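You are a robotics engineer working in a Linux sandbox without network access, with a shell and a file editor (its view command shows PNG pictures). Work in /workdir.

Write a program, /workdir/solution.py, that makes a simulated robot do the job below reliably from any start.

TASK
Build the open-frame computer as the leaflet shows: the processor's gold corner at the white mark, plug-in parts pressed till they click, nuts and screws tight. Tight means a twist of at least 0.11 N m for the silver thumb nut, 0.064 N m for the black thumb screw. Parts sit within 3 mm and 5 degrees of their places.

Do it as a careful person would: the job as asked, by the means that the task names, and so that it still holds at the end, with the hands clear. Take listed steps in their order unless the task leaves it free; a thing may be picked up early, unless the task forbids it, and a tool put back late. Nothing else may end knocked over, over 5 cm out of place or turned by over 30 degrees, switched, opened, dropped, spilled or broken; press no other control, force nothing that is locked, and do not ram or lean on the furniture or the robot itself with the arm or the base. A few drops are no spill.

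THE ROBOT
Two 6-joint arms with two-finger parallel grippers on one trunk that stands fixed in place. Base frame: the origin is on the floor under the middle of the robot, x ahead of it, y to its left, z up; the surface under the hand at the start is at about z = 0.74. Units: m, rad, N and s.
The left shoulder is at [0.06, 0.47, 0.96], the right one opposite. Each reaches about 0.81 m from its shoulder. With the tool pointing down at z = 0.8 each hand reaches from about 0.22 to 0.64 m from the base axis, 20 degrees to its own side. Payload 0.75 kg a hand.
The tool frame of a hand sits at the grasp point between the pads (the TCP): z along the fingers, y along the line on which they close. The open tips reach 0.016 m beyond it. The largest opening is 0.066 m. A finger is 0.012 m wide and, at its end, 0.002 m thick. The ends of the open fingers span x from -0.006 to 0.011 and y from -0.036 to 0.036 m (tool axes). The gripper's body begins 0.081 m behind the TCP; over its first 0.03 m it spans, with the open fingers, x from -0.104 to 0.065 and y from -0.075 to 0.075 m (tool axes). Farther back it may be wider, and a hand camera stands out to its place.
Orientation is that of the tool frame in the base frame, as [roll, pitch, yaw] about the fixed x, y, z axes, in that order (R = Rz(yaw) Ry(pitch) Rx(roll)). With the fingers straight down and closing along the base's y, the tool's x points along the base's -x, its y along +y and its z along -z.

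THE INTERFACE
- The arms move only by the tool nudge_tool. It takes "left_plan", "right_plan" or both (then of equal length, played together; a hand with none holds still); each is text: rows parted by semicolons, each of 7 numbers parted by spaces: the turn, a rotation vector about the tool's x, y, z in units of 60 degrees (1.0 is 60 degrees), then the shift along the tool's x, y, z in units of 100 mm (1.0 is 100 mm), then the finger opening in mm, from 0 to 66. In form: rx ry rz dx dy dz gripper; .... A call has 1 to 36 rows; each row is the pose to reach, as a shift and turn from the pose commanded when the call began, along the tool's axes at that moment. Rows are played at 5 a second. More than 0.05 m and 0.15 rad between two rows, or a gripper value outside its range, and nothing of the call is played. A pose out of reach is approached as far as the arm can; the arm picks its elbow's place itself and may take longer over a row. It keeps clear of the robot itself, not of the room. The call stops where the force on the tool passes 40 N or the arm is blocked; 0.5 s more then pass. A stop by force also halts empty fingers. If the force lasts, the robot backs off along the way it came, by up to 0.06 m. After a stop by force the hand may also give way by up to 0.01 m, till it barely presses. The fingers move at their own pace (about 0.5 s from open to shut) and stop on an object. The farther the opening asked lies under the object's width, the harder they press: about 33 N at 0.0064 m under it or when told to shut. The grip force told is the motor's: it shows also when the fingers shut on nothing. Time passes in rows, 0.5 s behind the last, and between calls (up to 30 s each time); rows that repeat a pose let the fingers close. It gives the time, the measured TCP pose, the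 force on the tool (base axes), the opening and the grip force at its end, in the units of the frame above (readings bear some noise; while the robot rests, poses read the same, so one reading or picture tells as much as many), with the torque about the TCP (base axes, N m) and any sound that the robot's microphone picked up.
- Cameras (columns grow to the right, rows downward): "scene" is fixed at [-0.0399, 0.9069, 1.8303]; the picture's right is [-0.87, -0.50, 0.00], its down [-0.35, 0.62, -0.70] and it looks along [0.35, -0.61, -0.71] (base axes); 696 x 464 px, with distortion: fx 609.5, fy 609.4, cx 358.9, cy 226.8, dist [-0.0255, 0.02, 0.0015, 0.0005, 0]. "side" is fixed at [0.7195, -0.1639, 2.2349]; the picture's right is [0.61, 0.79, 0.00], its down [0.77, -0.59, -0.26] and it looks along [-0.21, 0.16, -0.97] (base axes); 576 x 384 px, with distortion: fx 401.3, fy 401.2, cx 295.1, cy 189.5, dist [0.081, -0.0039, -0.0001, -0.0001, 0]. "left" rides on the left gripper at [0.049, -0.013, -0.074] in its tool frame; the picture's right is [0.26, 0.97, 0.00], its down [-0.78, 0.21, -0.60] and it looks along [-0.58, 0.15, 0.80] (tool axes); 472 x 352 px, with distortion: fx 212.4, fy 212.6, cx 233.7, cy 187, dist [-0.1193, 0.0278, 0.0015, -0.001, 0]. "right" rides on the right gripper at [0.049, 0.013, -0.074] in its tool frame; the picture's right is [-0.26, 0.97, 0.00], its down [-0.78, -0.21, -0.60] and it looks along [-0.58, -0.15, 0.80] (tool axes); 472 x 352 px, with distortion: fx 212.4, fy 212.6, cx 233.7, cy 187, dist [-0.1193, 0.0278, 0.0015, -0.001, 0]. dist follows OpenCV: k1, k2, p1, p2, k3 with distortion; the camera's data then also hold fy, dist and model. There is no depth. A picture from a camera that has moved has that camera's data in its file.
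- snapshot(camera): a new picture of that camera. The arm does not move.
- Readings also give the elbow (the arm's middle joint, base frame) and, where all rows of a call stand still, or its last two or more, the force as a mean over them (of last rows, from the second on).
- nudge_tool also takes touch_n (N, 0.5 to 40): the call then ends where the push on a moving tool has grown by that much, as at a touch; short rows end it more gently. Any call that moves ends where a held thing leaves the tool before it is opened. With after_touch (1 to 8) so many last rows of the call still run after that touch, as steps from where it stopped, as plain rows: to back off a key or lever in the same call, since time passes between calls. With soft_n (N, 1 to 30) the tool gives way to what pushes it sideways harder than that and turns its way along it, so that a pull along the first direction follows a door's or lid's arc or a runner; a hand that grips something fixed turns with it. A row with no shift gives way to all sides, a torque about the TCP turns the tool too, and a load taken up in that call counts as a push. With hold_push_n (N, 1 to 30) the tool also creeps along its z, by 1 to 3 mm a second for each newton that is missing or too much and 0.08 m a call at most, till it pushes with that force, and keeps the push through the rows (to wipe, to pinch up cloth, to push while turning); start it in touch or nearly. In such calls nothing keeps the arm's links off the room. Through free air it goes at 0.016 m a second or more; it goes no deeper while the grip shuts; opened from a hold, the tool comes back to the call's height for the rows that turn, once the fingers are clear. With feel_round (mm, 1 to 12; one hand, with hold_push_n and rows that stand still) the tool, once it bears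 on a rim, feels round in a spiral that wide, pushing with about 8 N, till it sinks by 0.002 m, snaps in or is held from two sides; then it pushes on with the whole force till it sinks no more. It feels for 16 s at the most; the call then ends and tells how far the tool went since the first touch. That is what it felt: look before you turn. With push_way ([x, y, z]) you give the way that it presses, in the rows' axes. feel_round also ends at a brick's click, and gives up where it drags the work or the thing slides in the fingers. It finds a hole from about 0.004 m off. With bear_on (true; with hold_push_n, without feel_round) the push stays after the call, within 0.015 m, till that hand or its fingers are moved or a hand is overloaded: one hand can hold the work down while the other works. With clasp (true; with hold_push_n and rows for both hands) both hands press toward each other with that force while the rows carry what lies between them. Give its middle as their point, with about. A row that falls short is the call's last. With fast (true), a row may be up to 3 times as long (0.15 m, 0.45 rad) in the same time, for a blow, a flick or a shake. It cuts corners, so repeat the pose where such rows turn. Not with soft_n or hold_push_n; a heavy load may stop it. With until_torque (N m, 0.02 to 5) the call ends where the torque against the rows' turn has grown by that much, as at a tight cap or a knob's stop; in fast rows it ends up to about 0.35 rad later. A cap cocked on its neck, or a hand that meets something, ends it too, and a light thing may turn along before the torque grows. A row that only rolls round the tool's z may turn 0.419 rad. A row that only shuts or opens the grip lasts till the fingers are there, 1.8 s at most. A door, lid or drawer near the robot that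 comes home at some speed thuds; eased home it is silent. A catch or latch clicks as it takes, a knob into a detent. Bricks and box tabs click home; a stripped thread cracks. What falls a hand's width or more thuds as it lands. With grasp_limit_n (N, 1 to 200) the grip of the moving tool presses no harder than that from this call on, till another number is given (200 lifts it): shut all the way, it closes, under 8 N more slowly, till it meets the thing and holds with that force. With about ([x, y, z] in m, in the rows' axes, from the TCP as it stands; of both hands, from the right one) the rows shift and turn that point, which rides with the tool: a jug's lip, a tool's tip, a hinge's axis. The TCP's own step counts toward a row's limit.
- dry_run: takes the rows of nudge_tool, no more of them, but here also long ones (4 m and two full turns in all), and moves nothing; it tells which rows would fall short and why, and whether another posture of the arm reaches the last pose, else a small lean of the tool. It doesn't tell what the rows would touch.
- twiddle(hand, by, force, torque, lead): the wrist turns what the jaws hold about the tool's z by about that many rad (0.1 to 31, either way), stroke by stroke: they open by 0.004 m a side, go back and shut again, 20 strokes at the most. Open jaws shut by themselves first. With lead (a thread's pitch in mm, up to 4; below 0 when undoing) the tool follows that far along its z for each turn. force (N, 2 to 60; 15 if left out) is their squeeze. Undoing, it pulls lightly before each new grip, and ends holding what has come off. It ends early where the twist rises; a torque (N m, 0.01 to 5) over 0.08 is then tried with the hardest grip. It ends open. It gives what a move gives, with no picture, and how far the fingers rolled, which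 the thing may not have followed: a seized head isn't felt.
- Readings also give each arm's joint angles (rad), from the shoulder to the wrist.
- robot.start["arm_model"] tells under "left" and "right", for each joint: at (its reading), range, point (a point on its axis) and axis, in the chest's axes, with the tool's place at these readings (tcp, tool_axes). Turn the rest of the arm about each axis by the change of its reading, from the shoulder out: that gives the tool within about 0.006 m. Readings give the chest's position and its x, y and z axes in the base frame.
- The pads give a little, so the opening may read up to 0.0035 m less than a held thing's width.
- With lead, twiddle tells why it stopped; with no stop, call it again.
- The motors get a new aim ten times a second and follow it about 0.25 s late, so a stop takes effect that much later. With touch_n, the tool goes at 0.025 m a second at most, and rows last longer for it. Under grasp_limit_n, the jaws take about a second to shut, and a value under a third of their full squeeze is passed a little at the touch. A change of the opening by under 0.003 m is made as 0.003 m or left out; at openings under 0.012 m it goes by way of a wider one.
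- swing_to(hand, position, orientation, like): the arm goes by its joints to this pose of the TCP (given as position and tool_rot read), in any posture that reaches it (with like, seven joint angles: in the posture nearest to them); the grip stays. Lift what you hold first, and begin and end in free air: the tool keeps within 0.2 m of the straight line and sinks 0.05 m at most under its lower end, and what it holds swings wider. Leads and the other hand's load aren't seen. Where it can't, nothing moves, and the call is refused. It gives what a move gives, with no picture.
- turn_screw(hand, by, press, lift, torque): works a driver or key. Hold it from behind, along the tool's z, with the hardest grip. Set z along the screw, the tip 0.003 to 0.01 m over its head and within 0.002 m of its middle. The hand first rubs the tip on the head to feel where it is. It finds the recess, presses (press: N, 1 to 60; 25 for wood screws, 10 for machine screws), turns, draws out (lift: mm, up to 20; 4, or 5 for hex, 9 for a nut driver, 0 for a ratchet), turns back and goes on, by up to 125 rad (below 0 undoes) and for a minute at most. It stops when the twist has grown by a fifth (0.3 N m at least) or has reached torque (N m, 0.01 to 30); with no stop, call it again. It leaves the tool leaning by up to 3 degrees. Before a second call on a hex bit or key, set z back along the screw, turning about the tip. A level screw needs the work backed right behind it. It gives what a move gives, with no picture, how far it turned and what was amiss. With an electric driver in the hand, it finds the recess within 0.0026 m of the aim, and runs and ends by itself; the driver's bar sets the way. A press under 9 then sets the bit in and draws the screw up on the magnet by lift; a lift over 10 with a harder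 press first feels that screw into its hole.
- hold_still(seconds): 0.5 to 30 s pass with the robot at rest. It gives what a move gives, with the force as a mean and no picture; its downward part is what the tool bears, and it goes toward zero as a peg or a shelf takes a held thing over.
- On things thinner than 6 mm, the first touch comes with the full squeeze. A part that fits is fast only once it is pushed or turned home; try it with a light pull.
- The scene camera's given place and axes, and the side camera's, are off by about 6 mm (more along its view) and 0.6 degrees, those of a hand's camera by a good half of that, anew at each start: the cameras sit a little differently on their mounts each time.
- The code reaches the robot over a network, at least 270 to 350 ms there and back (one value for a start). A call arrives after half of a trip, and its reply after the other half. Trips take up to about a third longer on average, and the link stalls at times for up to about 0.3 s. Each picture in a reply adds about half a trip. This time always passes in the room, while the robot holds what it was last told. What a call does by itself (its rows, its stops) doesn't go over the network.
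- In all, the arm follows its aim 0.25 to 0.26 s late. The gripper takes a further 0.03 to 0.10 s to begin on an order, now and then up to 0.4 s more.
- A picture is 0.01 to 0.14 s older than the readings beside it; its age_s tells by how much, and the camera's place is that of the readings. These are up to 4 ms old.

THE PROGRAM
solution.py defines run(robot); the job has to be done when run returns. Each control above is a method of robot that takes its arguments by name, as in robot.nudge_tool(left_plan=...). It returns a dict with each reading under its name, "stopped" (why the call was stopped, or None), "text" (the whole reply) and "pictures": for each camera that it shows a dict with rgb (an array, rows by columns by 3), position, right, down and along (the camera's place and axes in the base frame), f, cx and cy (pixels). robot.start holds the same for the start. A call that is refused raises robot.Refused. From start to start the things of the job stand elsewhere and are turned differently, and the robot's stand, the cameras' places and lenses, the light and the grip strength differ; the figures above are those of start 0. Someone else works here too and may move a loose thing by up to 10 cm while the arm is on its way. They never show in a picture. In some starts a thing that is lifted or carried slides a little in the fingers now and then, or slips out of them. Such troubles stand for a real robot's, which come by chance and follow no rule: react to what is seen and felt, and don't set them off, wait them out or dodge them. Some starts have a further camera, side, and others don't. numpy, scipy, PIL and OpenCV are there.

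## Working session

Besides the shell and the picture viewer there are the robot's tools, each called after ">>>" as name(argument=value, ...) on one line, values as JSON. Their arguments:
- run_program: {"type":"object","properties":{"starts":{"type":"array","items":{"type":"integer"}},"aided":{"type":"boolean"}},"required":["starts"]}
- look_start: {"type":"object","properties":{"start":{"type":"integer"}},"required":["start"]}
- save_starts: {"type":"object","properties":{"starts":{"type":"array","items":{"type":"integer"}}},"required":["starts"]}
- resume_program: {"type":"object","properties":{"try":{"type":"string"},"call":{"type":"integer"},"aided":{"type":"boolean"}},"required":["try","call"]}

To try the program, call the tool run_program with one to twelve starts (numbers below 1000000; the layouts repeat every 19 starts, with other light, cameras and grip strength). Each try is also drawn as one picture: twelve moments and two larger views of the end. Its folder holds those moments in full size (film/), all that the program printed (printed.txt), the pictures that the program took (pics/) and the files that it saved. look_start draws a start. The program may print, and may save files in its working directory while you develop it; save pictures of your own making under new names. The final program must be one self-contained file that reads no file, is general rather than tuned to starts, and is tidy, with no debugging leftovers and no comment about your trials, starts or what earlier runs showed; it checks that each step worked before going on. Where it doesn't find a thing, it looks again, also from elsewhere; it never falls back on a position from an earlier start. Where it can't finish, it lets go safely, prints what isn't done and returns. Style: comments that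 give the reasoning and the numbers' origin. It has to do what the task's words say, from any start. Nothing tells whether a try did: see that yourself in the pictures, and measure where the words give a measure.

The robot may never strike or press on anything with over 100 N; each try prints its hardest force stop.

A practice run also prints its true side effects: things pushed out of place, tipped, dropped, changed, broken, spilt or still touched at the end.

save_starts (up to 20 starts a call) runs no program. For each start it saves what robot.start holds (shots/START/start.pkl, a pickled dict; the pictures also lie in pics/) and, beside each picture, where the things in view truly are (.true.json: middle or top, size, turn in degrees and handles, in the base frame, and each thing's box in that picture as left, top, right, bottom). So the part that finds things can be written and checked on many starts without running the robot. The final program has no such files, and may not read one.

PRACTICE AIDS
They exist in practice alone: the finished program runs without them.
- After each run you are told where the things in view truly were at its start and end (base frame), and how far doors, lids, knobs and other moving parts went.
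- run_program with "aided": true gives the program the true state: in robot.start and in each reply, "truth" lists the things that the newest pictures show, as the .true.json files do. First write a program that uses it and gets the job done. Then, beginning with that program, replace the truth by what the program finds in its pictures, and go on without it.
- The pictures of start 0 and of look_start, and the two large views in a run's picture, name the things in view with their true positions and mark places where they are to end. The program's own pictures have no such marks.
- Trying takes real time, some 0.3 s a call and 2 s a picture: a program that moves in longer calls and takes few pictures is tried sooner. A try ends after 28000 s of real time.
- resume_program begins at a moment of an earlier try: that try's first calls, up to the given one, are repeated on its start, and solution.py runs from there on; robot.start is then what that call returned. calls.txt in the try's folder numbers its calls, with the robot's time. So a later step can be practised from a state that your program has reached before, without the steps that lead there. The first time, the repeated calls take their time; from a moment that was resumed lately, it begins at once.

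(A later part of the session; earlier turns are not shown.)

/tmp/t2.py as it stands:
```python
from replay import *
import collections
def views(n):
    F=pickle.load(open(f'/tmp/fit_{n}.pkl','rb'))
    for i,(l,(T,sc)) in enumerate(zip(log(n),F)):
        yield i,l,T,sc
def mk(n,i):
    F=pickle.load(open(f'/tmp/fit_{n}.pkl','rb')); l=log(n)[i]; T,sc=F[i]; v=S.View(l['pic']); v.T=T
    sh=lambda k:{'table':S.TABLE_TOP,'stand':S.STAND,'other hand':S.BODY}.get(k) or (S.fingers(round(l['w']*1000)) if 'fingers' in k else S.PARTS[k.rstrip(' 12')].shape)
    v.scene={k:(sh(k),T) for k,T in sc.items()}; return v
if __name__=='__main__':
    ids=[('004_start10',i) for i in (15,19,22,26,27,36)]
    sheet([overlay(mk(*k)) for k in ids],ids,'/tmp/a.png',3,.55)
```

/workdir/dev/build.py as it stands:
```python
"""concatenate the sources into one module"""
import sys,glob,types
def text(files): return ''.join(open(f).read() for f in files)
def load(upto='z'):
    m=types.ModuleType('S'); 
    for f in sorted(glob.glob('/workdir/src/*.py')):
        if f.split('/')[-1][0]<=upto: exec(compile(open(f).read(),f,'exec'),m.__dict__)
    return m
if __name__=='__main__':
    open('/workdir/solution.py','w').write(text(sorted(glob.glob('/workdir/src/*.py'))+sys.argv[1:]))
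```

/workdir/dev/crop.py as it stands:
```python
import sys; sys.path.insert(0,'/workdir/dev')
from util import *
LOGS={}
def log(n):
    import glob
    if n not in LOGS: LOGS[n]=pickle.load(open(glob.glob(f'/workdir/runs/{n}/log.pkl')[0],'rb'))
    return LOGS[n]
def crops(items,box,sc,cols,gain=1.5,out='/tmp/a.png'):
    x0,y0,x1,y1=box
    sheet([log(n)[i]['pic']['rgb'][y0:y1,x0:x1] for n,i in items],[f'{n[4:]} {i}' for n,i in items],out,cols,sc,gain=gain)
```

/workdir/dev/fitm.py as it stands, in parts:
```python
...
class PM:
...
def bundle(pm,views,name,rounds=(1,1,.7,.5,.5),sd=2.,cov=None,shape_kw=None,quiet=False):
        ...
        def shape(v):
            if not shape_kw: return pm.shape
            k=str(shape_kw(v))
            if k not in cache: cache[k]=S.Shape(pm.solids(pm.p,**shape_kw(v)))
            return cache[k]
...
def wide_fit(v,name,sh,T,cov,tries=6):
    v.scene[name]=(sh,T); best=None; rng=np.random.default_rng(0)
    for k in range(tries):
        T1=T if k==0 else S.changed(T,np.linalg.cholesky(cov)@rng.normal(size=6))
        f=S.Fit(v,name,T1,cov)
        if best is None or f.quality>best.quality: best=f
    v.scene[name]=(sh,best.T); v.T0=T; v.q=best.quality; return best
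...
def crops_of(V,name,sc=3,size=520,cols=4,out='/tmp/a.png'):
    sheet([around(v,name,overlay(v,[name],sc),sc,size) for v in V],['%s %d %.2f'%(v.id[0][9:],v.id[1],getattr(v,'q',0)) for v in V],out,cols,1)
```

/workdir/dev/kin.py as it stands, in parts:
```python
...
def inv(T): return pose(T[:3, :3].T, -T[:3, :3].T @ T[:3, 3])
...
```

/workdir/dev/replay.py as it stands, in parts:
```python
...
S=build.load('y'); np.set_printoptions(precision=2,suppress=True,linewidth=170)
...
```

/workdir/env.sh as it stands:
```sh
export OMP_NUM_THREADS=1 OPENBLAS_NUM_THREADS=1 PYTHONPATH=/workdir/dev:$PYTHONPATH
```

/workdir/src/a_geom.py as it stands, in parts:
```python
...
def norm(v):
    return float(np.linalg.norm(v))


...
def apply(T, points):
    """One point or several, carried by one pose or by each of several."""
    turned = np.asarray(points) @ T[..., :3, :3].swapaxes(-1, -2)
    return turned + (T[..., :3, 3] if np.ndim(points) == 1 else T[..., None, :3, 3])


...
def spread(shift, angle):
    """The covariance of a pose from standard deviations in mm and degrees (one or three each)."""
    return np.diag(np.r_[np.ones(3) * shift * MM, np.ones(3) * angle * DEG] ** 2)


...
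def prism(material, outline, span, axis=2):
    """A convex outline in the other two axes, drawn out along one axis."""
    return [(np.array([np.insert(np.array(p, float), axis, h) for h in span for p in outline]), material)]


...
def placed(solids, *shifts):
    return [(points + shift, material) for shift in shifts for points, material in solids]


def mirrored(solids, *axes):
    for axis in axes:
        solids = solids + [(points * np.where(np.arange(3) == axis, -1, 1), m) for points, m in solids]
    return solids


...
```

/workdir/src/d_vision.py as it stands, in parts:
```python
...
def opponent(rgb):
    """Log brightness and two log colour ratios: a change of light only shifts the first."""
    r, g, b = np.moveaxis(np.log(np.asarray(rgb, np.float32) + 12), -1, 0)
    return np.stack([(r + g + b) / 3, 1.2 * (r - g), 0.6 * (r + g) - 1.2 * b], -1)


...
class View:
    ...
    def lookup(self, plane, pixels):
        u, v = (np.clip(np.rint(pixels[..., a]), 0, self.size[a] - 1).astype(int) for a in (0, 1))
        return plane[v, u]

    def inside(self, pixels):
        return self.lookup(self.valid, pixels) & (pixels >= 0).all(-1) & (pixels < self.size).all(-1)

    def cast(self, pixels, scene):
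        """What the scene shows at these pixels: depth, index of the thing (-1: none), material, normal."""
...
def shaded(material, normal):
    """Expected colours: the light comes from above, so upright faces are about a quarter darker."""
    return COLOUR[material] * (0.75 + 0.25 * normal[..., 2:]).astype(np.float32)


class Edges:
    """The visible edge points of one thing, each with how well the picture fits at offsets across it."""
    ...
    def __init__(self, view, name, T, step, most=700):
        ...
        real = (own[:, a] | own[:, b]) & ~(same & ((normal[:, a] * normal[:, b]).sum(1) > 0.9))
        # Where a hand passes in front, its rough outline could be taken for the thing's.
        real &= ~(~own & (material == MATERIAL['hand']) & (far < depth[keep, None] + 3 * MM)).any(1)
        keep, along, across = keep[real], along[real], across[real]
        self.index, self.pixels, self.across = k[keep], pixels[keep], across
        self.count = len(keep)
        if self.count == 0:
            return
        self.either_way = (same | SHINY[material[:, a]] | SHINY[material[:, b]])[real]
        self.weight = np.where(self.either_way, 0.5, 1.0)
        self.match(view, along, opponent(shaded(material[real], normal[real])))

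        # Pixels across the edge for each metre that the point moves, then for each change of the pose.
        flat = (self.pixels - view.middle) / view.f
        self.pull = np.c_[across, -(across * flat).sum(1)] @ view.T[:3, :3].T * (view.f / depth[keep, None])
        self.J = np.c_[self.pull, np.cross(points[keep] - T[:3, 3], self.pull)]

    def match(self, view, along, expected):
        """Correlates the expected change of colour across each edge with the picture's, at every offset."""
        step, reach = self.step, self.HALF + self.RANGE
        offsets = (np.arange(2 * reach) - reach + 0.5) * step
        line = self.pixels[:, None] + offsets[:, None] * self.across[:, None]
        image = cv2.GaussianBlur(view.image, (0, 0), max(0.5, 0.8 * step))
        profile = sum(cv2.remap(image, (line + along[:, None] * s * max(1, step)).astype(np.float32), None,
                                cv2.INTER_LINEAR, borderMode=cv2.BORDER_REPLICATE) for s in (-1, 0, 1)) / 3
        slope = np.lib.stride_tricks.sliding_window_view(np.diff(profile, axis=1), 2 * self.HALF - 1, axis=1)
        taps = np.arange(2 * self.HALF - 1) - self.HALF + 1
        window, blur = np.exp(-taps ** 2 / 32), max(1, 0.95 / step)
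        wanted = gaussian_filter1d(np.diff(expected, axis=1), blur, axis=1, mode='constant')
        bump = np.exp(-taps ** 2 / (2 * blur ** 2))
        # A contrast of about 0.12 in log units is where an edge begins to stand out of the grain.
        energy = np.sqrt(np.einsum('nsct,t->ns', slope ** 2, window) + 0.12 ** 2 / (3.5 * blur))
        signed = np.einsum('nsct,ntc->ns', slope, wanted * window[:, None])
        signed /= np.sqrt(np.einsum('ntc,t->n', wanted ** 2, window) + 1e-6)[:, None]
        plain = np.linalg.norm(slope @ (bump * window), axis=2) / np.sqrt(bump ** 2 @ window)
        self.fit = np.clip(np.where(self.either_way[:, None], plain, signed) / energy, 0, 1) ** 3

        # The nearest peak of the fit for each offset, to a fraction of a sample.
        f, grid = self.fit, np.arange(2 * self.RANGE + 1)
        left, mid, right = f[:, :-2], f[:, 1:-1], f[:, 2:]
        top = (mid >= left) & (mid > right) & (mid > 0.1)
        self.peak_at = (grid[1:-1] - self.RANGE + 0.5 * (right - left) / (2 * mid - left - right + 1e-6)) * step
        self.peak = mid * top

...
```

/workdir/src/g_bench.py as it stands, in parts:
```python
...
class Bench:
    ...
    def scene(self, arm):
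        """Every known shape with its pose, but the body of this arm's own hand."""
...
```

View /tmp/a.png

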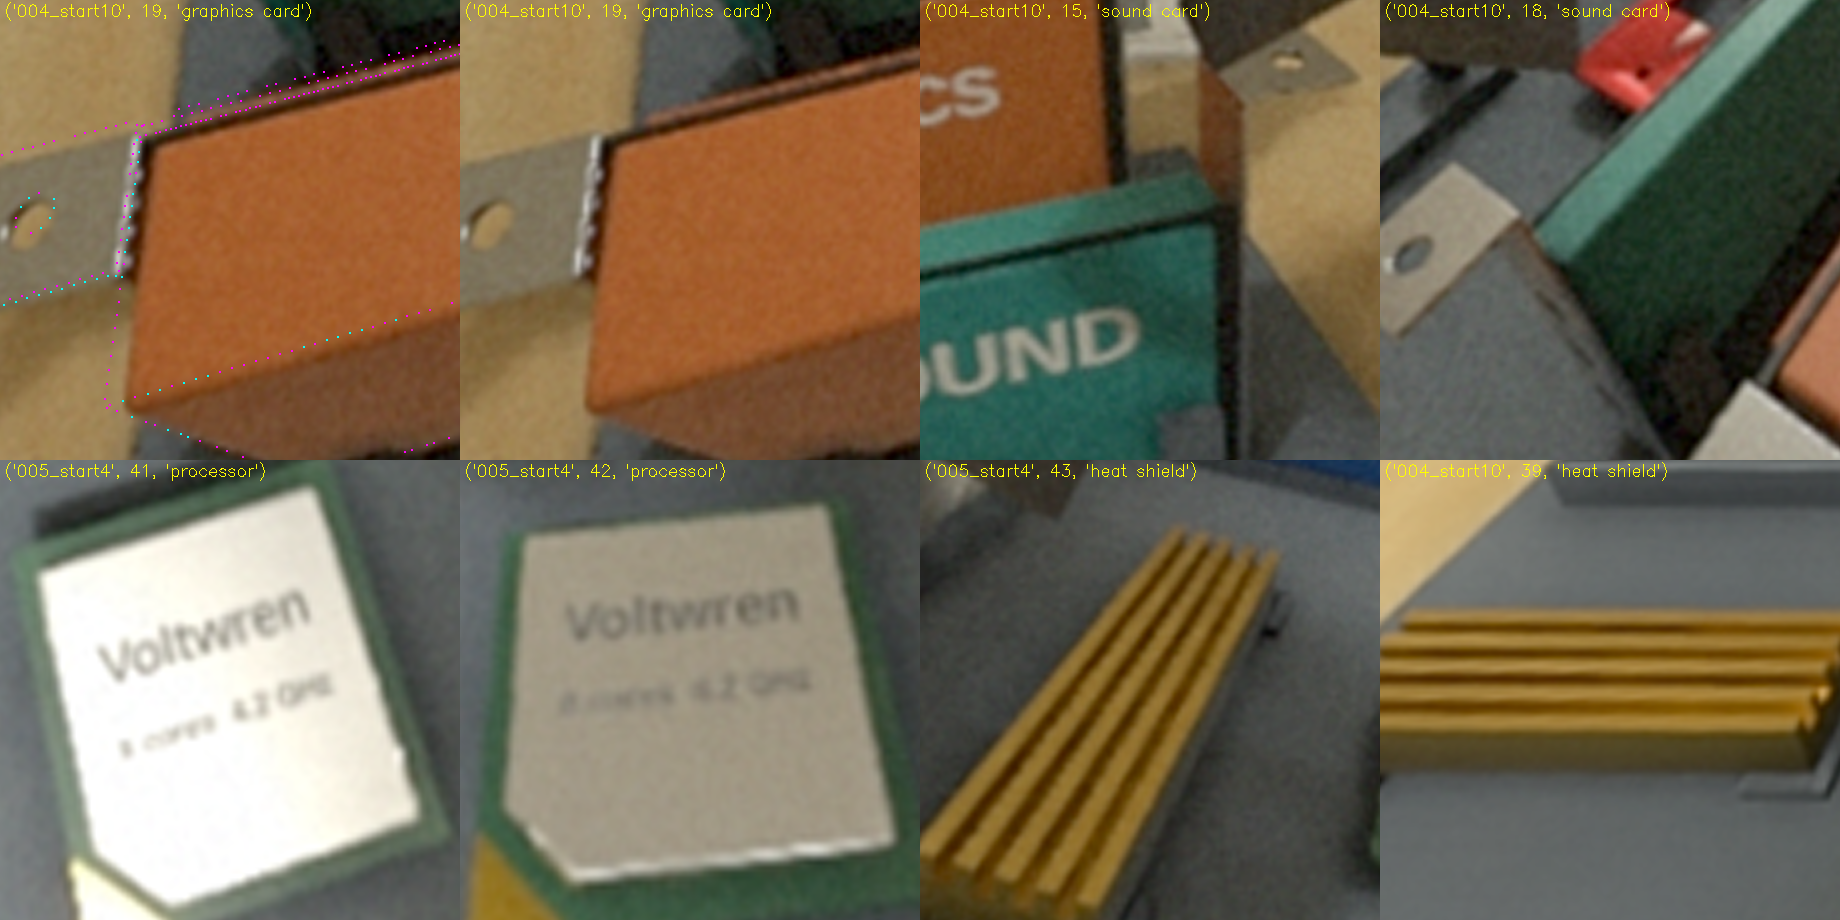

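```bash
cd /workdir; . ./env.sh; cat > /tmp/t4.py <<'E'
import sys; sys.path.insert(0,'/tmp')
from t2 import *
D=collections.defaultdict(list); W={}
for n in ['004_start10','005_start4','005_start13','005_start9']:
    rows=collections.defaultdict(list)
    for i in range(0,len(log(n))):
        v=mk(n,i); g=np.stack(np.meshgrid(np.arange(50,520,4),np.arange(50,400,4)),-1).astype(float)
        d,th,m,nn=v.cast(g,v.scene); c=v.lookup(v.image,g); names=list(v.scene)
        key=(th*32+m).astype(np.float32); core=(cv2.erode(key,np.ones((2,2)))==cv2.dilate(key,np.ones((2,2))))&(th>=0)&(d<.4)&v.inside(g)
        rows[log(n)[i]['side']].append((c[core],m[core],np.array(names)[th[core]],nn[core][:,2]))
    for side,r in rows.items():
        c,m,t,nz=(np.concatenate(x) for x in zip(*r)); w=np.median(c[(m==S.MATERIAL['wood'])&(c[:,2]>.3)],0); print(n,side,w,np.median(c[m==S.MATERIAL['hand']],0))
        for k in np.unique(m):
            for tt in np.unique(t[m==k]): s=(m==k)&(t==tt); D[list(S.MATERIALS)[k],tt.rstrip(' 12').replace('left ','').replace('right ','')].append(np.c_[c[s]-w,nz[s]])
for k in sorted(D):
    a=np.concatenate(D[k]); 
    if len(a)<60: continue
    up=a[a[:,3]>.7]; sd=a[np.abs(a[:,3])<.5]
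    f=lambda a: '%s %s'%(np.median(a[:,:3],0),(np.percentile(a[:,:3],84,0)-np.percentile(a[:,:3],16,0))/2) if len(a)>20 else '-'
    print(k,len(a),'up',f(up),'side',f(sd))
E
python3 /tmp/t4.py
```

```text
004_start10 right [4.8  0.23 0.69] [3.38 0.12 0.32]
004_start10 left [4.84 0.24 0.69] [3.36 0.14 0.36]
005_start4 left [5.01 0.23 0.66] [3.54 0.14 0.36]
005_start4 right [4.92 0.19 0.61] [3.56 0.1  0.29]
005_start13 left [4.89 0.23 0.72] [3.42 0.14 0.41]
005_start13 right [4.79 0.25 0.71] [3.43 0.14 0.36]
005_start9 left [4.76 0.21 0.65] [3.3  0.11 0.34]
005_start9 right [4.89 0.26 0.71] [3.53 0.15 0.36]
('black', 'cooler') 2519 up [-1.51 -0.16 -0.52] [0.45 0.08 0.15] side [-1.52 -0.09 -0.32] [0.36 0.1  0.24]
('black', 'frame') 2080 up [-1.23 -0.17 -0.49] [0.27 0.05 0.09] side [-1.62 -0.15 -0.46] [0.26 0.06 0.08]
('black', 'screw') 1466 up [-1.29 -0.15 -0.46] [0.68 0.1  0.23] side [-1.57 -0.13 -0.44] [0.77 0.13 0.27]
('black', 'sound card') 255 up - side [-1.78 -0.29 -0.65] [0.21 0.17 0.08]
('blue', 'frame') 2047 up [-0.82 -0.32 -1.03] [0.14 0.05 0.12] side -
('board', 'frame') 42329 up [-0.76 -0.46 -0.49] [0.25 0.1  0.07] side [-1.35 -0.3  -0.48] [0.62 0.16 0.09]
('board', 'memory') 194 up - side [-1.54 -0.31 -0.7 ] [0.37 0.15 0.24]
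('board', 'processor') 259 up [-1.04 -0.7  -0.52] [0.18 0.14 0.05] side -
('copper', 'cooler') 3181 up [-0.74  0.46  0.63] [0.32 0.1  0.26] side [-0.95  0.51  0.75] [0.27 0.11 0.34]
('fins', 'cooler') 23961 up [-0.63 -0.13 -0.41] [0.32 0.06 0.12] side [-0.94 -0.13 -0.41] [0.36 0.12 0.29]
('gold', 'frame') 1536 up [-0.43  0.09  0.75] [0.34 0.04 0.12] side -
('gold', 'graphics card') 253 up [-0.67  0.3   0.82] [0.26 0.14 0.35] side -
('gold', 'heat shield') 5519 up [-0.7   0.12  0.6 ] [0.41 0.1  0.4 ] side [-1.08  0.13  0.65] [0.5  0.15 0.37]
('gold', 'processor') 95 up [-0.68  0.03  0.56] [0.25 0.18 0.66] side -
('gold', 'sound card') 90 up - side [-1.11 -0.03  0.38] [0.15 0.03 0.21]
('grey', 'cooler') 2415 up [-1.03 -0.15 -0.48] [0.24 0.03 0.07] side [-1.43 -0.02 -0.16] [0.1  0.06 0.17]
('grey', 'frame') 1307 up [-0.44 -0.21 -0.57] [0.36 0.03 0.05] side [-1.34 -0.24 -0.51] [0.5  0.07 0.08]
('grey', 'graphics card') 3728 up [-0.77 -0.18 -0.49] [0.43 0.39 0.56] side [-0.91  0.24 -0.  ] [0.3  0.27 0.29]
('hand', 'fingers') 542577 up [-1.49 -0.11 -0.36] [0.32 0.06 0.11] side [-1.44 -0.1  -0.33] [0.36 0.06 0.11]
('hand', 'stand') 56514 up [-0.74 -0.09 -0.31] [0.65 0.11 0.3 ] side [-1.31 -0.07 -0.25] [0.59 0.05 0.1 ]
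('mat', 'tray') 127355 up [-0.48 -0.29 -0.69] [0.29 0.03 0.07] side [-0.9  -0.29 -0.69] [0.42 0.05 0.1 ]
('metal', 'frame') 33520 up [-0.28 -0.16 -0.45] [0.29 0.04 0.09] side [-0.65 -0.12 -0.37] [0.38 0.22 0.18]
('metal', 'graphics card') 725 up [-0.18 -0.12 -0.34] [0.21 0.05 0.12] side [-0.86 -0.2  -0.54] [0.42 0.11 0.19]
('metal', 'nut') 2376 up [-0.12 -0.14 -0.39] [0.39 0.04 0.12] side [-0.37 -0.12 -0.37] [0.29 0.14 0.31]
('metal', 'processor') 3398 up [-0.12 -0.16 -0.43] [0.35 0.04 0.09] side -
('metal', 'screw') 125 up [-0.64 -0.15 -0.47] [0.5  0.07 0.18] side -
('metal', 'sound card') 750 up [-0.07 -0.14 -0.41] [0.48 0.08 0.19] side [-0.71 -0.15 -0.41] [0.42 0.17 0.24]
('navy', 'memory') 7986 up [-0.92 -0.85 -1.48] [0.29 0.2  0.21] side [-1.52 -0.74 -1.55] [0.27 0.29 0.38]
('orange', 'graphics card') 22929 up [-0.34  0.56  0.54] [0.17 0.14 0.31] side [-0.75  0.53  0.52] [0.28 0.13 0.3 ]
('purple', 'disk') 4688 up [-0.77  0.28 -0.98] [0.16 0.09 0.19] side [-1.32  0.1  -0.93] [0.3  0.28 0.28]
('red', 'socket frame') 11216 up [-1.13  1.3   0.43] [0.23 0.22 0.18] side [-1.52  1.19  0.19] [0.45 0.35 0.23]
('sky', 'fan') 6777 up - side [-0.97 -0.43 -0.75] [0.36 0.23 0.23]
('teal', 'sound card') 14396 up [-0.33 -0.83 -0.78] [0.26 0.31 0.14] side [-0.76 -1.05 -0.86] [0.29 0.3  0.21]
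('white', 'disk') 3259 up - side [-0.21 -0.14 -0.44] [0.3  0.04 0.09]
('white', 'fan') 15201 up [ 0.07 -0.16 -0.46] [0.5  0.04 0.08] side [-0.42 -0.13 -0.35] [0.43 0.06 0.13]
('white', 'frame') 2491 up [ 0.04 -0.19 -0.5 ] [0.3  0.03 0.06] side [-0.43 -0.18 -0.46] [0.45 0.03 0.08]
('white', 'memory') 820 up [ 0.02 -0.16 -0.47] [0.22 0.03 0.09] side -
('wood', 'table') 492050 up [-0.06 -0.01 -0.03] [0.41 0.14 0.32] side -
```

```bash
cd /workdir; . ./env.sh; cat > src/b_mat.py <<'E'
# Materials, as measured in the hands' pictures on faces that look up: log brightness, redness and
# yellowness (see opponent), how much the first and the other two vary, and whether the material
# mirrors its surroundings, in which case an edge on it may go from light to dark either way.
MATERIALS = dict(
    unknown=(4.4, 0.12, 0.35, 0.6, 0.3, 1), hand=(3.4, 0.12, 0.33, 0.35, 0.09, 0), wood=(4.85, 0.23, 0.68, 0.25, 0.07, 0),
    mat=(4.35, -0.06, -0.01, 0.28, 0.06, 0), board=(4.05, -0.28, 0.19, 0.28, 0.11, 0), metal=(4.65, 0.08, 0.27, 0.4, 0.11, 1),
    white=(4.88, 0.06, 0.22, 0.33, 0.07, 0), black=(3.55, 0.08, 0.2, 0.35, 0.09, 0), grey=(4.0, 0.05, 0.17, 0.35, 0.08, 0),
    gold=(4.3, 0.35, 1.35, 0.4, 0.22, 0), blue=(4.03, -0.09, -0.35, 0.25, 0.1, 0), navy=(3.85, -0.58, -0.82, 0.3, 0.25, 0),
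    red=(3.72, 1.5, 1.05, 0.3, 0.28, 0), orange=(4.5, 0.79, 1.22, 0.25, 0.2, 0), teal=(4.45, -0.7, -0.13, 0.3, 0.22, 0),
    purple=(4.05, 0.48, -0.29, 0.25, 0.18, 0), copper=(4.2, 0.7, 1.35, 0.35, 0.22, 0), fins=(4.25, 0.1, 0.27, 0.45, 0.13, 1),
    sky=(4.3, -0.25, -0.1, 0.36, 0.22, 0))
MATERIAL = {name: k for k, name in enumerate(MATERIALS)}
COLOUR, SCATTER, SHINY = np.split(np.array(list(MATERIALS.values()), np.float32), [3, 5], axis=1)
SHINY = SHINY[:, 0] > 0


E
python3 - <<'E'
s=open('/workdir/src/d_vision.py').read()
s=s.replace('''    """Expected colours: the light comes from above, so upright faces are about a quarter darker."""
    return COLOUR[material] * (0.75 + 0.25 * normal[..., 2:]).astype(np.float32)
''','''    """Expected colours: the light comes from above, so upright faces are about a third darker."""
    return COLOUR[material] - (0.35 * (1 - np.maximum(normal[..., 2:], -0.5)) * X).astype(np.float32)
''')
s=s.replace('''        self.either_way = (same | SHINY[material[:, a]] | SHINY[material[:, b]])[real]
        self.weight = np.where(self.either_way, 0.5, 1.0)
        self.match(view, along, opponent(shaded(material[real], normal[real])))
''','''        # An edge counts by the contrast that it should have; a faint one may show either way round.
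        expected = shaded(material[real], normal[real])
        contrast = np.linalg.norm(expected[:, b] - expected[:, a], axis=1)
        self.unsure = (same | SHINY[material[:, a]] | SHINY[material[:, b]])[real]
        self.unsure |= np.abs(expected[:, b, 0] - expected[:, a, 0]) < 0.3
        self.weight = np.clip(contrast / 0.7, 0.2, 1) * np.where(same[real], 0.5, 1)
        self.match(view, along, expected)
''')
s=s.replace('''        signed = np.einsum('nsct,ntc->ns', slope, wanted * window[:, None])
        signed /= np.sqrt(np.einsum('ntc,t->n', wanted ** 2, window) + 1e-6)[:, None]
        plain = np.linalg.norm(slope @ (bump * window), axis=2) / np.sqrt(bump ** 2 @ window)
        self.fit = np.clip(np.where(self.either_way[:, None], plain, signed) / energy, 0, 1) ** 3
''','''

        def matched(channels):
            pattern = wanted[..., channels]
            return (np.einsum('nsct,ntc->ns', slope[:, :, channels], pattern * window[:, None])
                    / np.sqrt(np.einsum('ntc,t->n', pattern ** 2, window) + 0.03 ** 2)[:, None])
        # Where it is unsure which side is brighter, any step of brightness will do if the hue does not speak against it.
        hue = matched(slice(1, 3))
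        loose = (slope[:, :, 0] @ (bump * window)) ** 2 / (bump ** 2 @ window) + hue * np.abs(hue)
        fit = np.maximum(matched(slice(0, 3)), np.sqrt(np.maximum(loose, 0)) * self.unsure[:, None])
        self.fit = np.clip(fit / energy, 0, 1) ** 3
''').replace('''(3.5 * blur))


''','''(3.5 * blur))

''')
open('/workdir/src/d_vision.py','w').write(s)
E
cat > dev/m/cpu.txt <<'E'
box('board', 20, 20, (0, ZB)) + prism('metal', [(L, L), (L, -L), (-L, -L), (-L, L - C), (-L + C, L)], (2, 5)) + prism('gold', [(-G, G), (-G, H), (-H, G)], (1, ZB + 0.1))
#
L, C, ZB, G, H = ~17.0, ~6.0, ~2.3, ~19.8, ~8.0
E
cat > dev/m/shield.txt <<'E'
box('gold', 11, 40, (0, FB)) + placed(box('gold', ~1.2, 40, (FB, 13)), *[(P * k, 0, 0) for k in range(-2, 3)])
#
FB, P = ~5.0, ~4.9
E
cat > dev/m/ram.txt <<'E'
box('board', 66.6, 0.8, (0, ~35.5)) + box('navy', ~62.2, ~3.3, (~8.4, 39.3)) + box('white', ~50.6, ~3.2, (39.3, 39.5))
#
E
cat > dev/m/nut.txt <<'E'
rod('metal', (0, 0), 9, (C, 14)) + rod('metal', (0, 0), ~6.0, (0, C), end_radius=9) + rod('black', (0, 0), ~2.2, (-0.1, 14.1), sides=12)
#
C = ~3.0
E
cat > dev/m/screw.txt <<'E'
rod('black', (0, 0), 7, (A, 23)) + rod('black', (0, 0), ~4.0, (B, A), sides=12) + rod('metal', (0, 0), ~2.0, (0, B), sides=12)
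#
A, B = ~13.0, ~10.0
E
cat > dev/m/red.txt <<'E'
mirrored(box('red', (WX, 27), 55, (0, 6)), 0) + mirrored(box('red', WX, (WY, 55), (0, 6)) + rod('black', (0, ~44.0), ~2.2, (5, 6.1), sides=12), 1)
#
WX, WY = ~18.0, ~18.0
E
cat > dev/m/sound.txt <<'E'
(placed(box('metal', (TX0, TX1), (~-10.9, TY), (104.5, 106)) + box('metal', (TX0, TX1), (TY, TY + 1), (~8.0, 106)) + rod('black', (~8.0, 0), ~2.7, (104.4, 106.1), sides=12), (0, -76.8, 0))
 + box('teal', (~-2.1, -0.8), (~-60.0, ~47.0), (~17.0, ~80.0)) + box('black', 0.8, (-76.8 + TY + 1, ~48.0), (8.6, ~81.0)) + box('teal', (0.8, ~12.6), (~-62.6, ~48.0), (~14.0, ~81.0)) + box('gold', 0.85, (~-12.5, ~12.5), (0, 8.6)))
#
TX0, TX1, TY = ~-2.0, ~18.5, ~11.9
E
cat > dev/m/gpu.txt <<'E'
(placed(box('metal', (TX0, TX1), (~-10.9, TY), (104.5, 106)) + box('metal', (TX0, TX1), (TY, TY + 1), (~8.0, 106)) + rod('black', (~8.0, 0), ~2.7, (104.4, 106.1), sides=12), (0, -108.6, 0))
 + box('orange', (~-2.5, -0.8), (~-90.6, ~75.0), (~16.3, ~105.1)) + box('black', 0.8, (-108.6 + TY + 1, ~75.5), (8.6, ~106.0)) + box('orange', (0.8, GF), (~-94.8, ~75.5), (~12.6, ~106.0)) + box('gold', 0.85, (~-45.0, ~45.0), (0, 8.6))
 + rod('grey', (FY, FZ), ~39.9, (30, GF + 0.1), axis=0, sides=24) + rod('orange', (FY, FZ), ~15.6, (30, GF + 0.3), axis=0))
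#
TX0, TX1, TY, GF, FY, FZ = ~-2.0, ~18.5, ~11.9, ~33.9, ~-1.2, ~59.6
E
for n in 004_start10 005_start4; do python3 /tmp/t1.py $n > /tmp/o_$n; done & for n in 005_start13 005_start9; do python3 /tmp/t1.py $n > /tmp/o_$n; done; wait; grep -E "^(19|24|25|26|27|28|41|42|43|44) " /tmp/o_00[45]_start[14]*| cut -c1-250
```

```text
/tmp/o_004_start10:19 r 0.8s  | frame 0.42/663 1.3 | right tray 0.48/343 1.2 | graphics card 0.23/773 1.5 | socket frame 0.43/95 0.1 | nut 1 0.31/37 0.1 | nut 2 0.43/25 0.1 | sound card 0.40/289 0.1
/tmp/o_004_start10:24 l 1.0s  | frame 0.54/601 24.9 | heat shield 0.23/130 3.1 | memory 1 0.68/244 1.0 | memory 2 0.54/263 1.8 | disk 0.38/129 0.8 | cooler 0.40/274 3.1
/tmp/o_004_start10:25 l 1.0s  | fan 0.33/168 3.5 | heat shield 0.20/392 1.6 | memory 1 0.54/171 1.6 | memory 2 0.71/276 1.0 | disk 0.46/127 0.4 | cooler 0.37/314 1.7
/tmp/o_004_start10:26 l 0.6s  | heat shield 0.17/364 3.4 | memory 1 0.57/198 3.9 | memory 2 0.62/205 1.1 | processor 0.28/145 1.6 | disk 0.28/75 0.3 | cooler 0.33/650 1.7
/tmp/o_004_start10:27 l 0.4s  | heat shield 0.17/243 0.9 | memory 1 0.48/200 2.7 | memory 2 0.59/286 1.2 | processor 0.32/122 1.2 | cooler 0.43/327 2.1
/tmp/o_004_start10:28 l 0.3s  | fan 0.45/167 0.6 | disk 0.50/86 1.1 | cooler 0.50/508 0.9
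/tmp/o_004_start10:41 l 0.5s  | frame 0.59/1168 3.3 | disk 0.48/240 0.6
/tmp/o_004_start10:42 l 0.5s  | frame 0.55/1110 1.9 | socket frame 0.41/62 0.3
/tmp/o_004_start10:43 l 0.6s  | frame 0.54/1148 0.5 | right tray 0.42/87 1.3 | graphics card 0.19/169 0.9
/tmp/o_004_start10:44 l 0.7s  | frame 0.53/1215 1.4 | right tray 0.40/150 0.5 | graphics card 0.21/183 0.2 | sound card 0.66/34 0.1
/tmp/o_005_start13:19 r 0.1s  | screw 1 0.49/71 0.5
/tmp/o_005_start13:24 r 0.3s  | right tray 0.43/279 2.6 | graphics card 0.29/434 4.3 | sound card 0.29/128 0.1
/tmp/o_005_start13:25 r 0.1s  | graphics card 0.39/533 2.9
/tmp/o_005_start13:26 r 0.1s  | graphics card 0.34/613 2.5
/tmp/o_005_start13:27 r 0.4s  | right tray 0.40/173 0.9 | graphics card 0.31/341 0.8 | nut 2 0.41/54 0.4 | sound card 0.36/309 0.4
/tmp/o_005_start13:28 r 0.6s  | right tray 0.45/270 0.6 | graphics card 0.38/713 1.0 | sound card 0.30/340 0.6
/tmp/o_005_start13:41 l 0.5s  | fan 0.23/439 1.0 | heat shield 0.33/405 0.3 | memory 1 0.33/162 0.7 | memory 2 0.21/58 0.0 | processor 0.30/234 0.8 | disk 0.37/144 1.1 | cooler 0.31/40 0.1
/tmp/o_005_start13:42 l 0.5s  | fan 0.16/244 1.4 | heat shield 0.23/473 1.8 | memory 1 0.40/238 1.0 | memory 2 0.58/135 0.4 | processor 0.24/191 0.9
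/tmp/o_005_start13:43 l 0.5s  | fan 0.21/316 0.6 | heat shield 0.27/478 0.2 | memory 1 0.47/231 0.8 | memory 2 0.62/118 0.6 | processor 0.27/261 0.7 | disk 0.54/108 0.5
/tmp/o_005_start13:44 l 0.4s  | fan 0.24/279 0.6 | heat shield 0.19/472 1.1 | memory 1 0.49/162 1.2 | processor 0.31/213 1.2
/tmp/o_005_start4:19 r 0.1s  | screw 1 0.17/49 1.0 | screw 2 0.50/27 0.8 | nut 1 0.31/74 0.3
/tmp/o_005_start4:24 r 0.3s  | graphics card 0.08/360 3.1 | sound card 0.41/129 5.0
/tmp/o_005_start4:25 r 0.3s  | graphics card 0.16/578 10.2
/tmp/o_005_start4:26 r 0.2s  | graphics card 0.18/416 3.5
/tmp/o_005_start4:27 r 0.5s  | right tray 0.43/252 1.8 | graphics card 0.16/632 1.8 | nut 2 0.48/51 0.2 | sound card 0.35/372 0.6
/tmp/o_005_start4:28 r 0.3s  | graphics card 0.17/466 10.5 | sound card 0.43/135 2.0
/tmp/o_005_start4:41 l 0.6s  | fan 0.30/360 0.8 | heat shield 0.05/462 1.0 | memory 1 0.32/67 0.4 | memory 2 0.46/225 0.7 | processor 0.39/202 2.5
/tmp/o_005_start4:42 l 0.6s  | fan 0.31/460 1.9 | heat shield 0.18/431 2.9 | memory 1 0.26/52 0.5 | memory 2 0.27/170 0.4 | processor 0.31/238 1.8 | disk 0.35/144 1.1 | cooler 0.37/77 0.7
/tmp/o_005_start4:43 l 0.6s  | fan 0.19/236 0.5 | heat shield 0.21/469 1.1 | memory 1 0.55/161 1.7 | memory 2 0.41/281 1.0 | processor 0.26/205 1.0
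/tmp/o_005_start4:44 l 0.7s  | frame 0.34/319 6.9 | fan 0.27/315 0.6 | heat shield 0.18/500 3.5 | memory 1 0.51/111 0.9 | memory 2 0.50/214 0.8 | processor 0.30/272 1.0 | disk 0.56/111 0.6 | cooler 0.34/52 0.5
```

```bash
cd /workdir; . ./env.sh; cp /tmp/t2.py dev/t2.py; cat > dev/refit.py <<'E'
import sys
import fitm, t2
from t2 import *
fitm.S=S
def refit(model,name,maxd=.2,least=60,cov=S.spread(4,4),show=12,sc=4,size=440,runs=['004_start10','005_start4','005_start13','005_start9'],most=16):
    pm=fitm.PM(model); V=[]
    for n in runs:
        F=pickle.load(open(f'/tmp/fit_{n}.pkl','rb'))
        for i,(T,sc_) in enumerate(F):
            for k in sc_:
                if k.rstrip(' 12')!=name: continue
                p=S.apply(S.inv(T)@sc_[k],pm.shape.centre)
                if not(0<p[2]<maxd) or abs(p[0]/p[2])>1 or abs(p[1]/p[2])>.8: continue
                v=mk(n,i); v.scene['it']=(pm.shape,v.scene.pop(k)[1]); v.id=(n,i)
                e=S.Edges(v,'it',v.scene['it'][1],.5)
                if e.count>=least: v.n=e.count; V.append(v)
    V=sorted(V,key=lambda v:-v.n)[:most]
    for v in V: fitm.wide_fit(v,'it',pm.shape,v.scene['it'][1],cov,3)
    fitm.bundle(pm,V,'it',cov=cov,sd=1.5)
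    fitm.crops_of(V[:show],'it',sc,size,4,f'/tmp/{model}.png'); return pm,V
E
cat > /tmp/t5.py <<'E'
from refit import *
if sys.argv[1]=='a':
    refit('cpu','processor',show=4); refit('shield','heat shield',show=4,sc=3); refit('nut','nut',least=30,show=8,sc=7); refit('screw','screw',least=30,show=8,sc=7)
else:
    refit('gpu','graphics card',.3,sc=1.5 and 2,show=8,cov=S.spread(6,4)); refit('sound','sound card',.25,sc=2,show=4); refit('ram','memory',sc=2,show=4); refit('red','socket frame',sc=3,show=4)
E
python3 /tmp/t5.py a > /tmp/oa & python3 /tmp/t5.py b; wait; cat /tmp/oa
python3 -c "
import cv2,numpy as np
cv2.imwrite('/tmp/a.png',np.vstack([cv2.imread(f'/tmp/{m}.png') for m in ('cpu','shield','nut')]))
cv2.imwrite('/tmp/b.png',np.vstack([cv2.imread(f'/tmp/{m}.png') for m in ('gpu','sound')]))"
```

```text
s 1 q 0.350 dp 1.19 | s 1 q 0.347 dp 0.55 | s 0.7 q 0.335 dp 0.44 | s 0.5 q 0.348 dp 0.33 | s 0.5 q 0.354 dp 0.22 | 
(placed(box('metal', (TX0, TX1), (-9.3, TY), (104.5, 106)) + box('metal', (TX0, TX1), (TY, TY + 1), (8.6?, 106)) + rod('black', (8.2, 0), 2.8, (104.4, 106.1), sides=12), (0, -108.6, 0))
 + box('orange', (-3.0, -0.8), (-89.4, 74.9), (16.8, 105.3)) + box('black', 0.8, (-108.6 + TY + 1, 75.6), (8.6, 106.4)) + box('orange', (0.8, GF), (-92.4, 75.5), (12.8, 104.9)) + box('gold', 0.85, (-44.7?, 45.9?), (0, 8.6))
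 + rod('grey', (FY, FZ), 39.9, (30, GF + 0.1), axis=0, sides=24) + rod('orange', (FY, FZ), 15.3, (30, GF + 0.3), axis=0))
#
TX0, TX1, TY, GF, FY, FZ = -1.8, 18.0, 12.7, 33.4, 0.3, 59.3

s 1 q 0.440 dp 1.60 | s 1 q 0.477 dp 0.86 | s 0.7 q 0.488 dp 0.33 | s 0.5 q 0.495 dp 0.19 | s 0.5 q 0.491 dp 0.18 | 
(placed(box('metal', (TX0, TX1), (-9.8, TY), (104.5, 106)) + box('metal', (TX0, TX1), (TY, TY + 1), (8.1?, 106)) + rod('black', (8.2, 0), 2.9, (104.4, 106.1), sides=12), (0, -76.8, 0))
 + box('teal', (-2.7, -0.8), (-57.4, 47.9), (16.7, 79.0)) + box('black', 0.8, (-76.8 + TY + 1, 49.6), (8.6, 80.5)) + box('teal', (0.8, 12.4), (-61.0, 49.7?), (14.1?, 80.4)) + box('gold', 0.85, (-12.7?, 12.1?), (0, 8.6)))
#
TX0, TX1, TY = -1.6, 18.4, 12.4

s 1 q 0.617 dp 0.27 | s 1 q 0.626 dp 0.27 | s 0.7 q 0.651 dp 0.17 | s 0.5 q 0.659 dp 0.14 | s 0.5 q 0.663 dp 0.18 | 
box('board', 66.6, 0.8, (0, 35.3)) + box('navy', 62.1, 3.5, (9.4, 39.3)) + box('white', 51.1, 3.4, (39.3, 39.5))
#

s 1 q 0.539 dp 0.43 | s 1 q 0.545 dp 0.10 | s 0.7 q 0.545 dp 0.16 | s 0.5 q 0.560 dp 0.14 | s 0.5 q 0.563 dp 0.10 | 
mirrored(box('red', (WX, 27), 55, (0, 6)), 0) + mirrored(box('red', WX, (WY, 55), (0, 6)) + rod('black', (0, 44.4), 2.6, (5, 6.1), sides=12), 1)
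#
WX, WY = 18.8, 18.1

s 1 q 0.283 dp 0.61 | s 1 q 0.305 dp 0.48 | s 0.7 q 0.338 dp 0.28 | s 0.5 q 0.365 dp 0.20 | s 0.5 q 0.372 dp 0.08 | 
box('board', 20, 20, (0, ZB)) + prism('metal', [(L, L), (L, -L), (-L, -L), (-L, L - C), (-L + C, L)], (2, 5)) + prism('gold', [(-G, G), (-G, H), (-H, G)], (1, ZB + 0.1))
#
L, C, ZB, G, H = 16.6, 6.6, 2.6, 19.6, 9.6

s 1 q 0.241 dp 0.60 | s 1 q 0.245 dp 0.66 | s 0.7 q 0.246 dp 0.47 | s 0.5 q 0.245 dp 0.09 | s 0.5 q 0.255 dp 0.14 | 
box('gold', 11, 40, (0, FB)) + placed(box('gold', 0.9, 40, (FB, 13)), *[(P * k, 0, 0) for k in range(-2, 3)])
#
FB, P = 5.8, 4.7

s 1 q 0.583 dp 0.36 | s 1 q 0.559 dp 0.13 | s 0.7 q 0.565 dp 0.04 | s 0.5 q 0.557 dp 0.05 | s 0.5 q 0.550 dp 0.03 | 
rod('metal', (0, 0), 9, (C, 14)) + rod('metal', (0, 0), 5.9?, (0, C), end_radius=9) + rod('black', (0, 0), 2.1, (-0.1, 14.1), sides=12)
#
C = 3.4

s 1 q 0.309 dp 0.49 | s 1 q 0.318 dp 0.16 | s 0.7 q 0.328 dp 0.07 | s 0.5 q 0.331 dp 0.04 | s 0.5 q 0.337 dp 0.13 | 
rod('black', (0, 0), 7, (A, 23)) + rod('black', (0, 0), 4.3, (B, A), sides=12) + rod('metal', (0, 0), 1.9, (0, B), sides=12)
#
A, B = 13.5, 9.3
```

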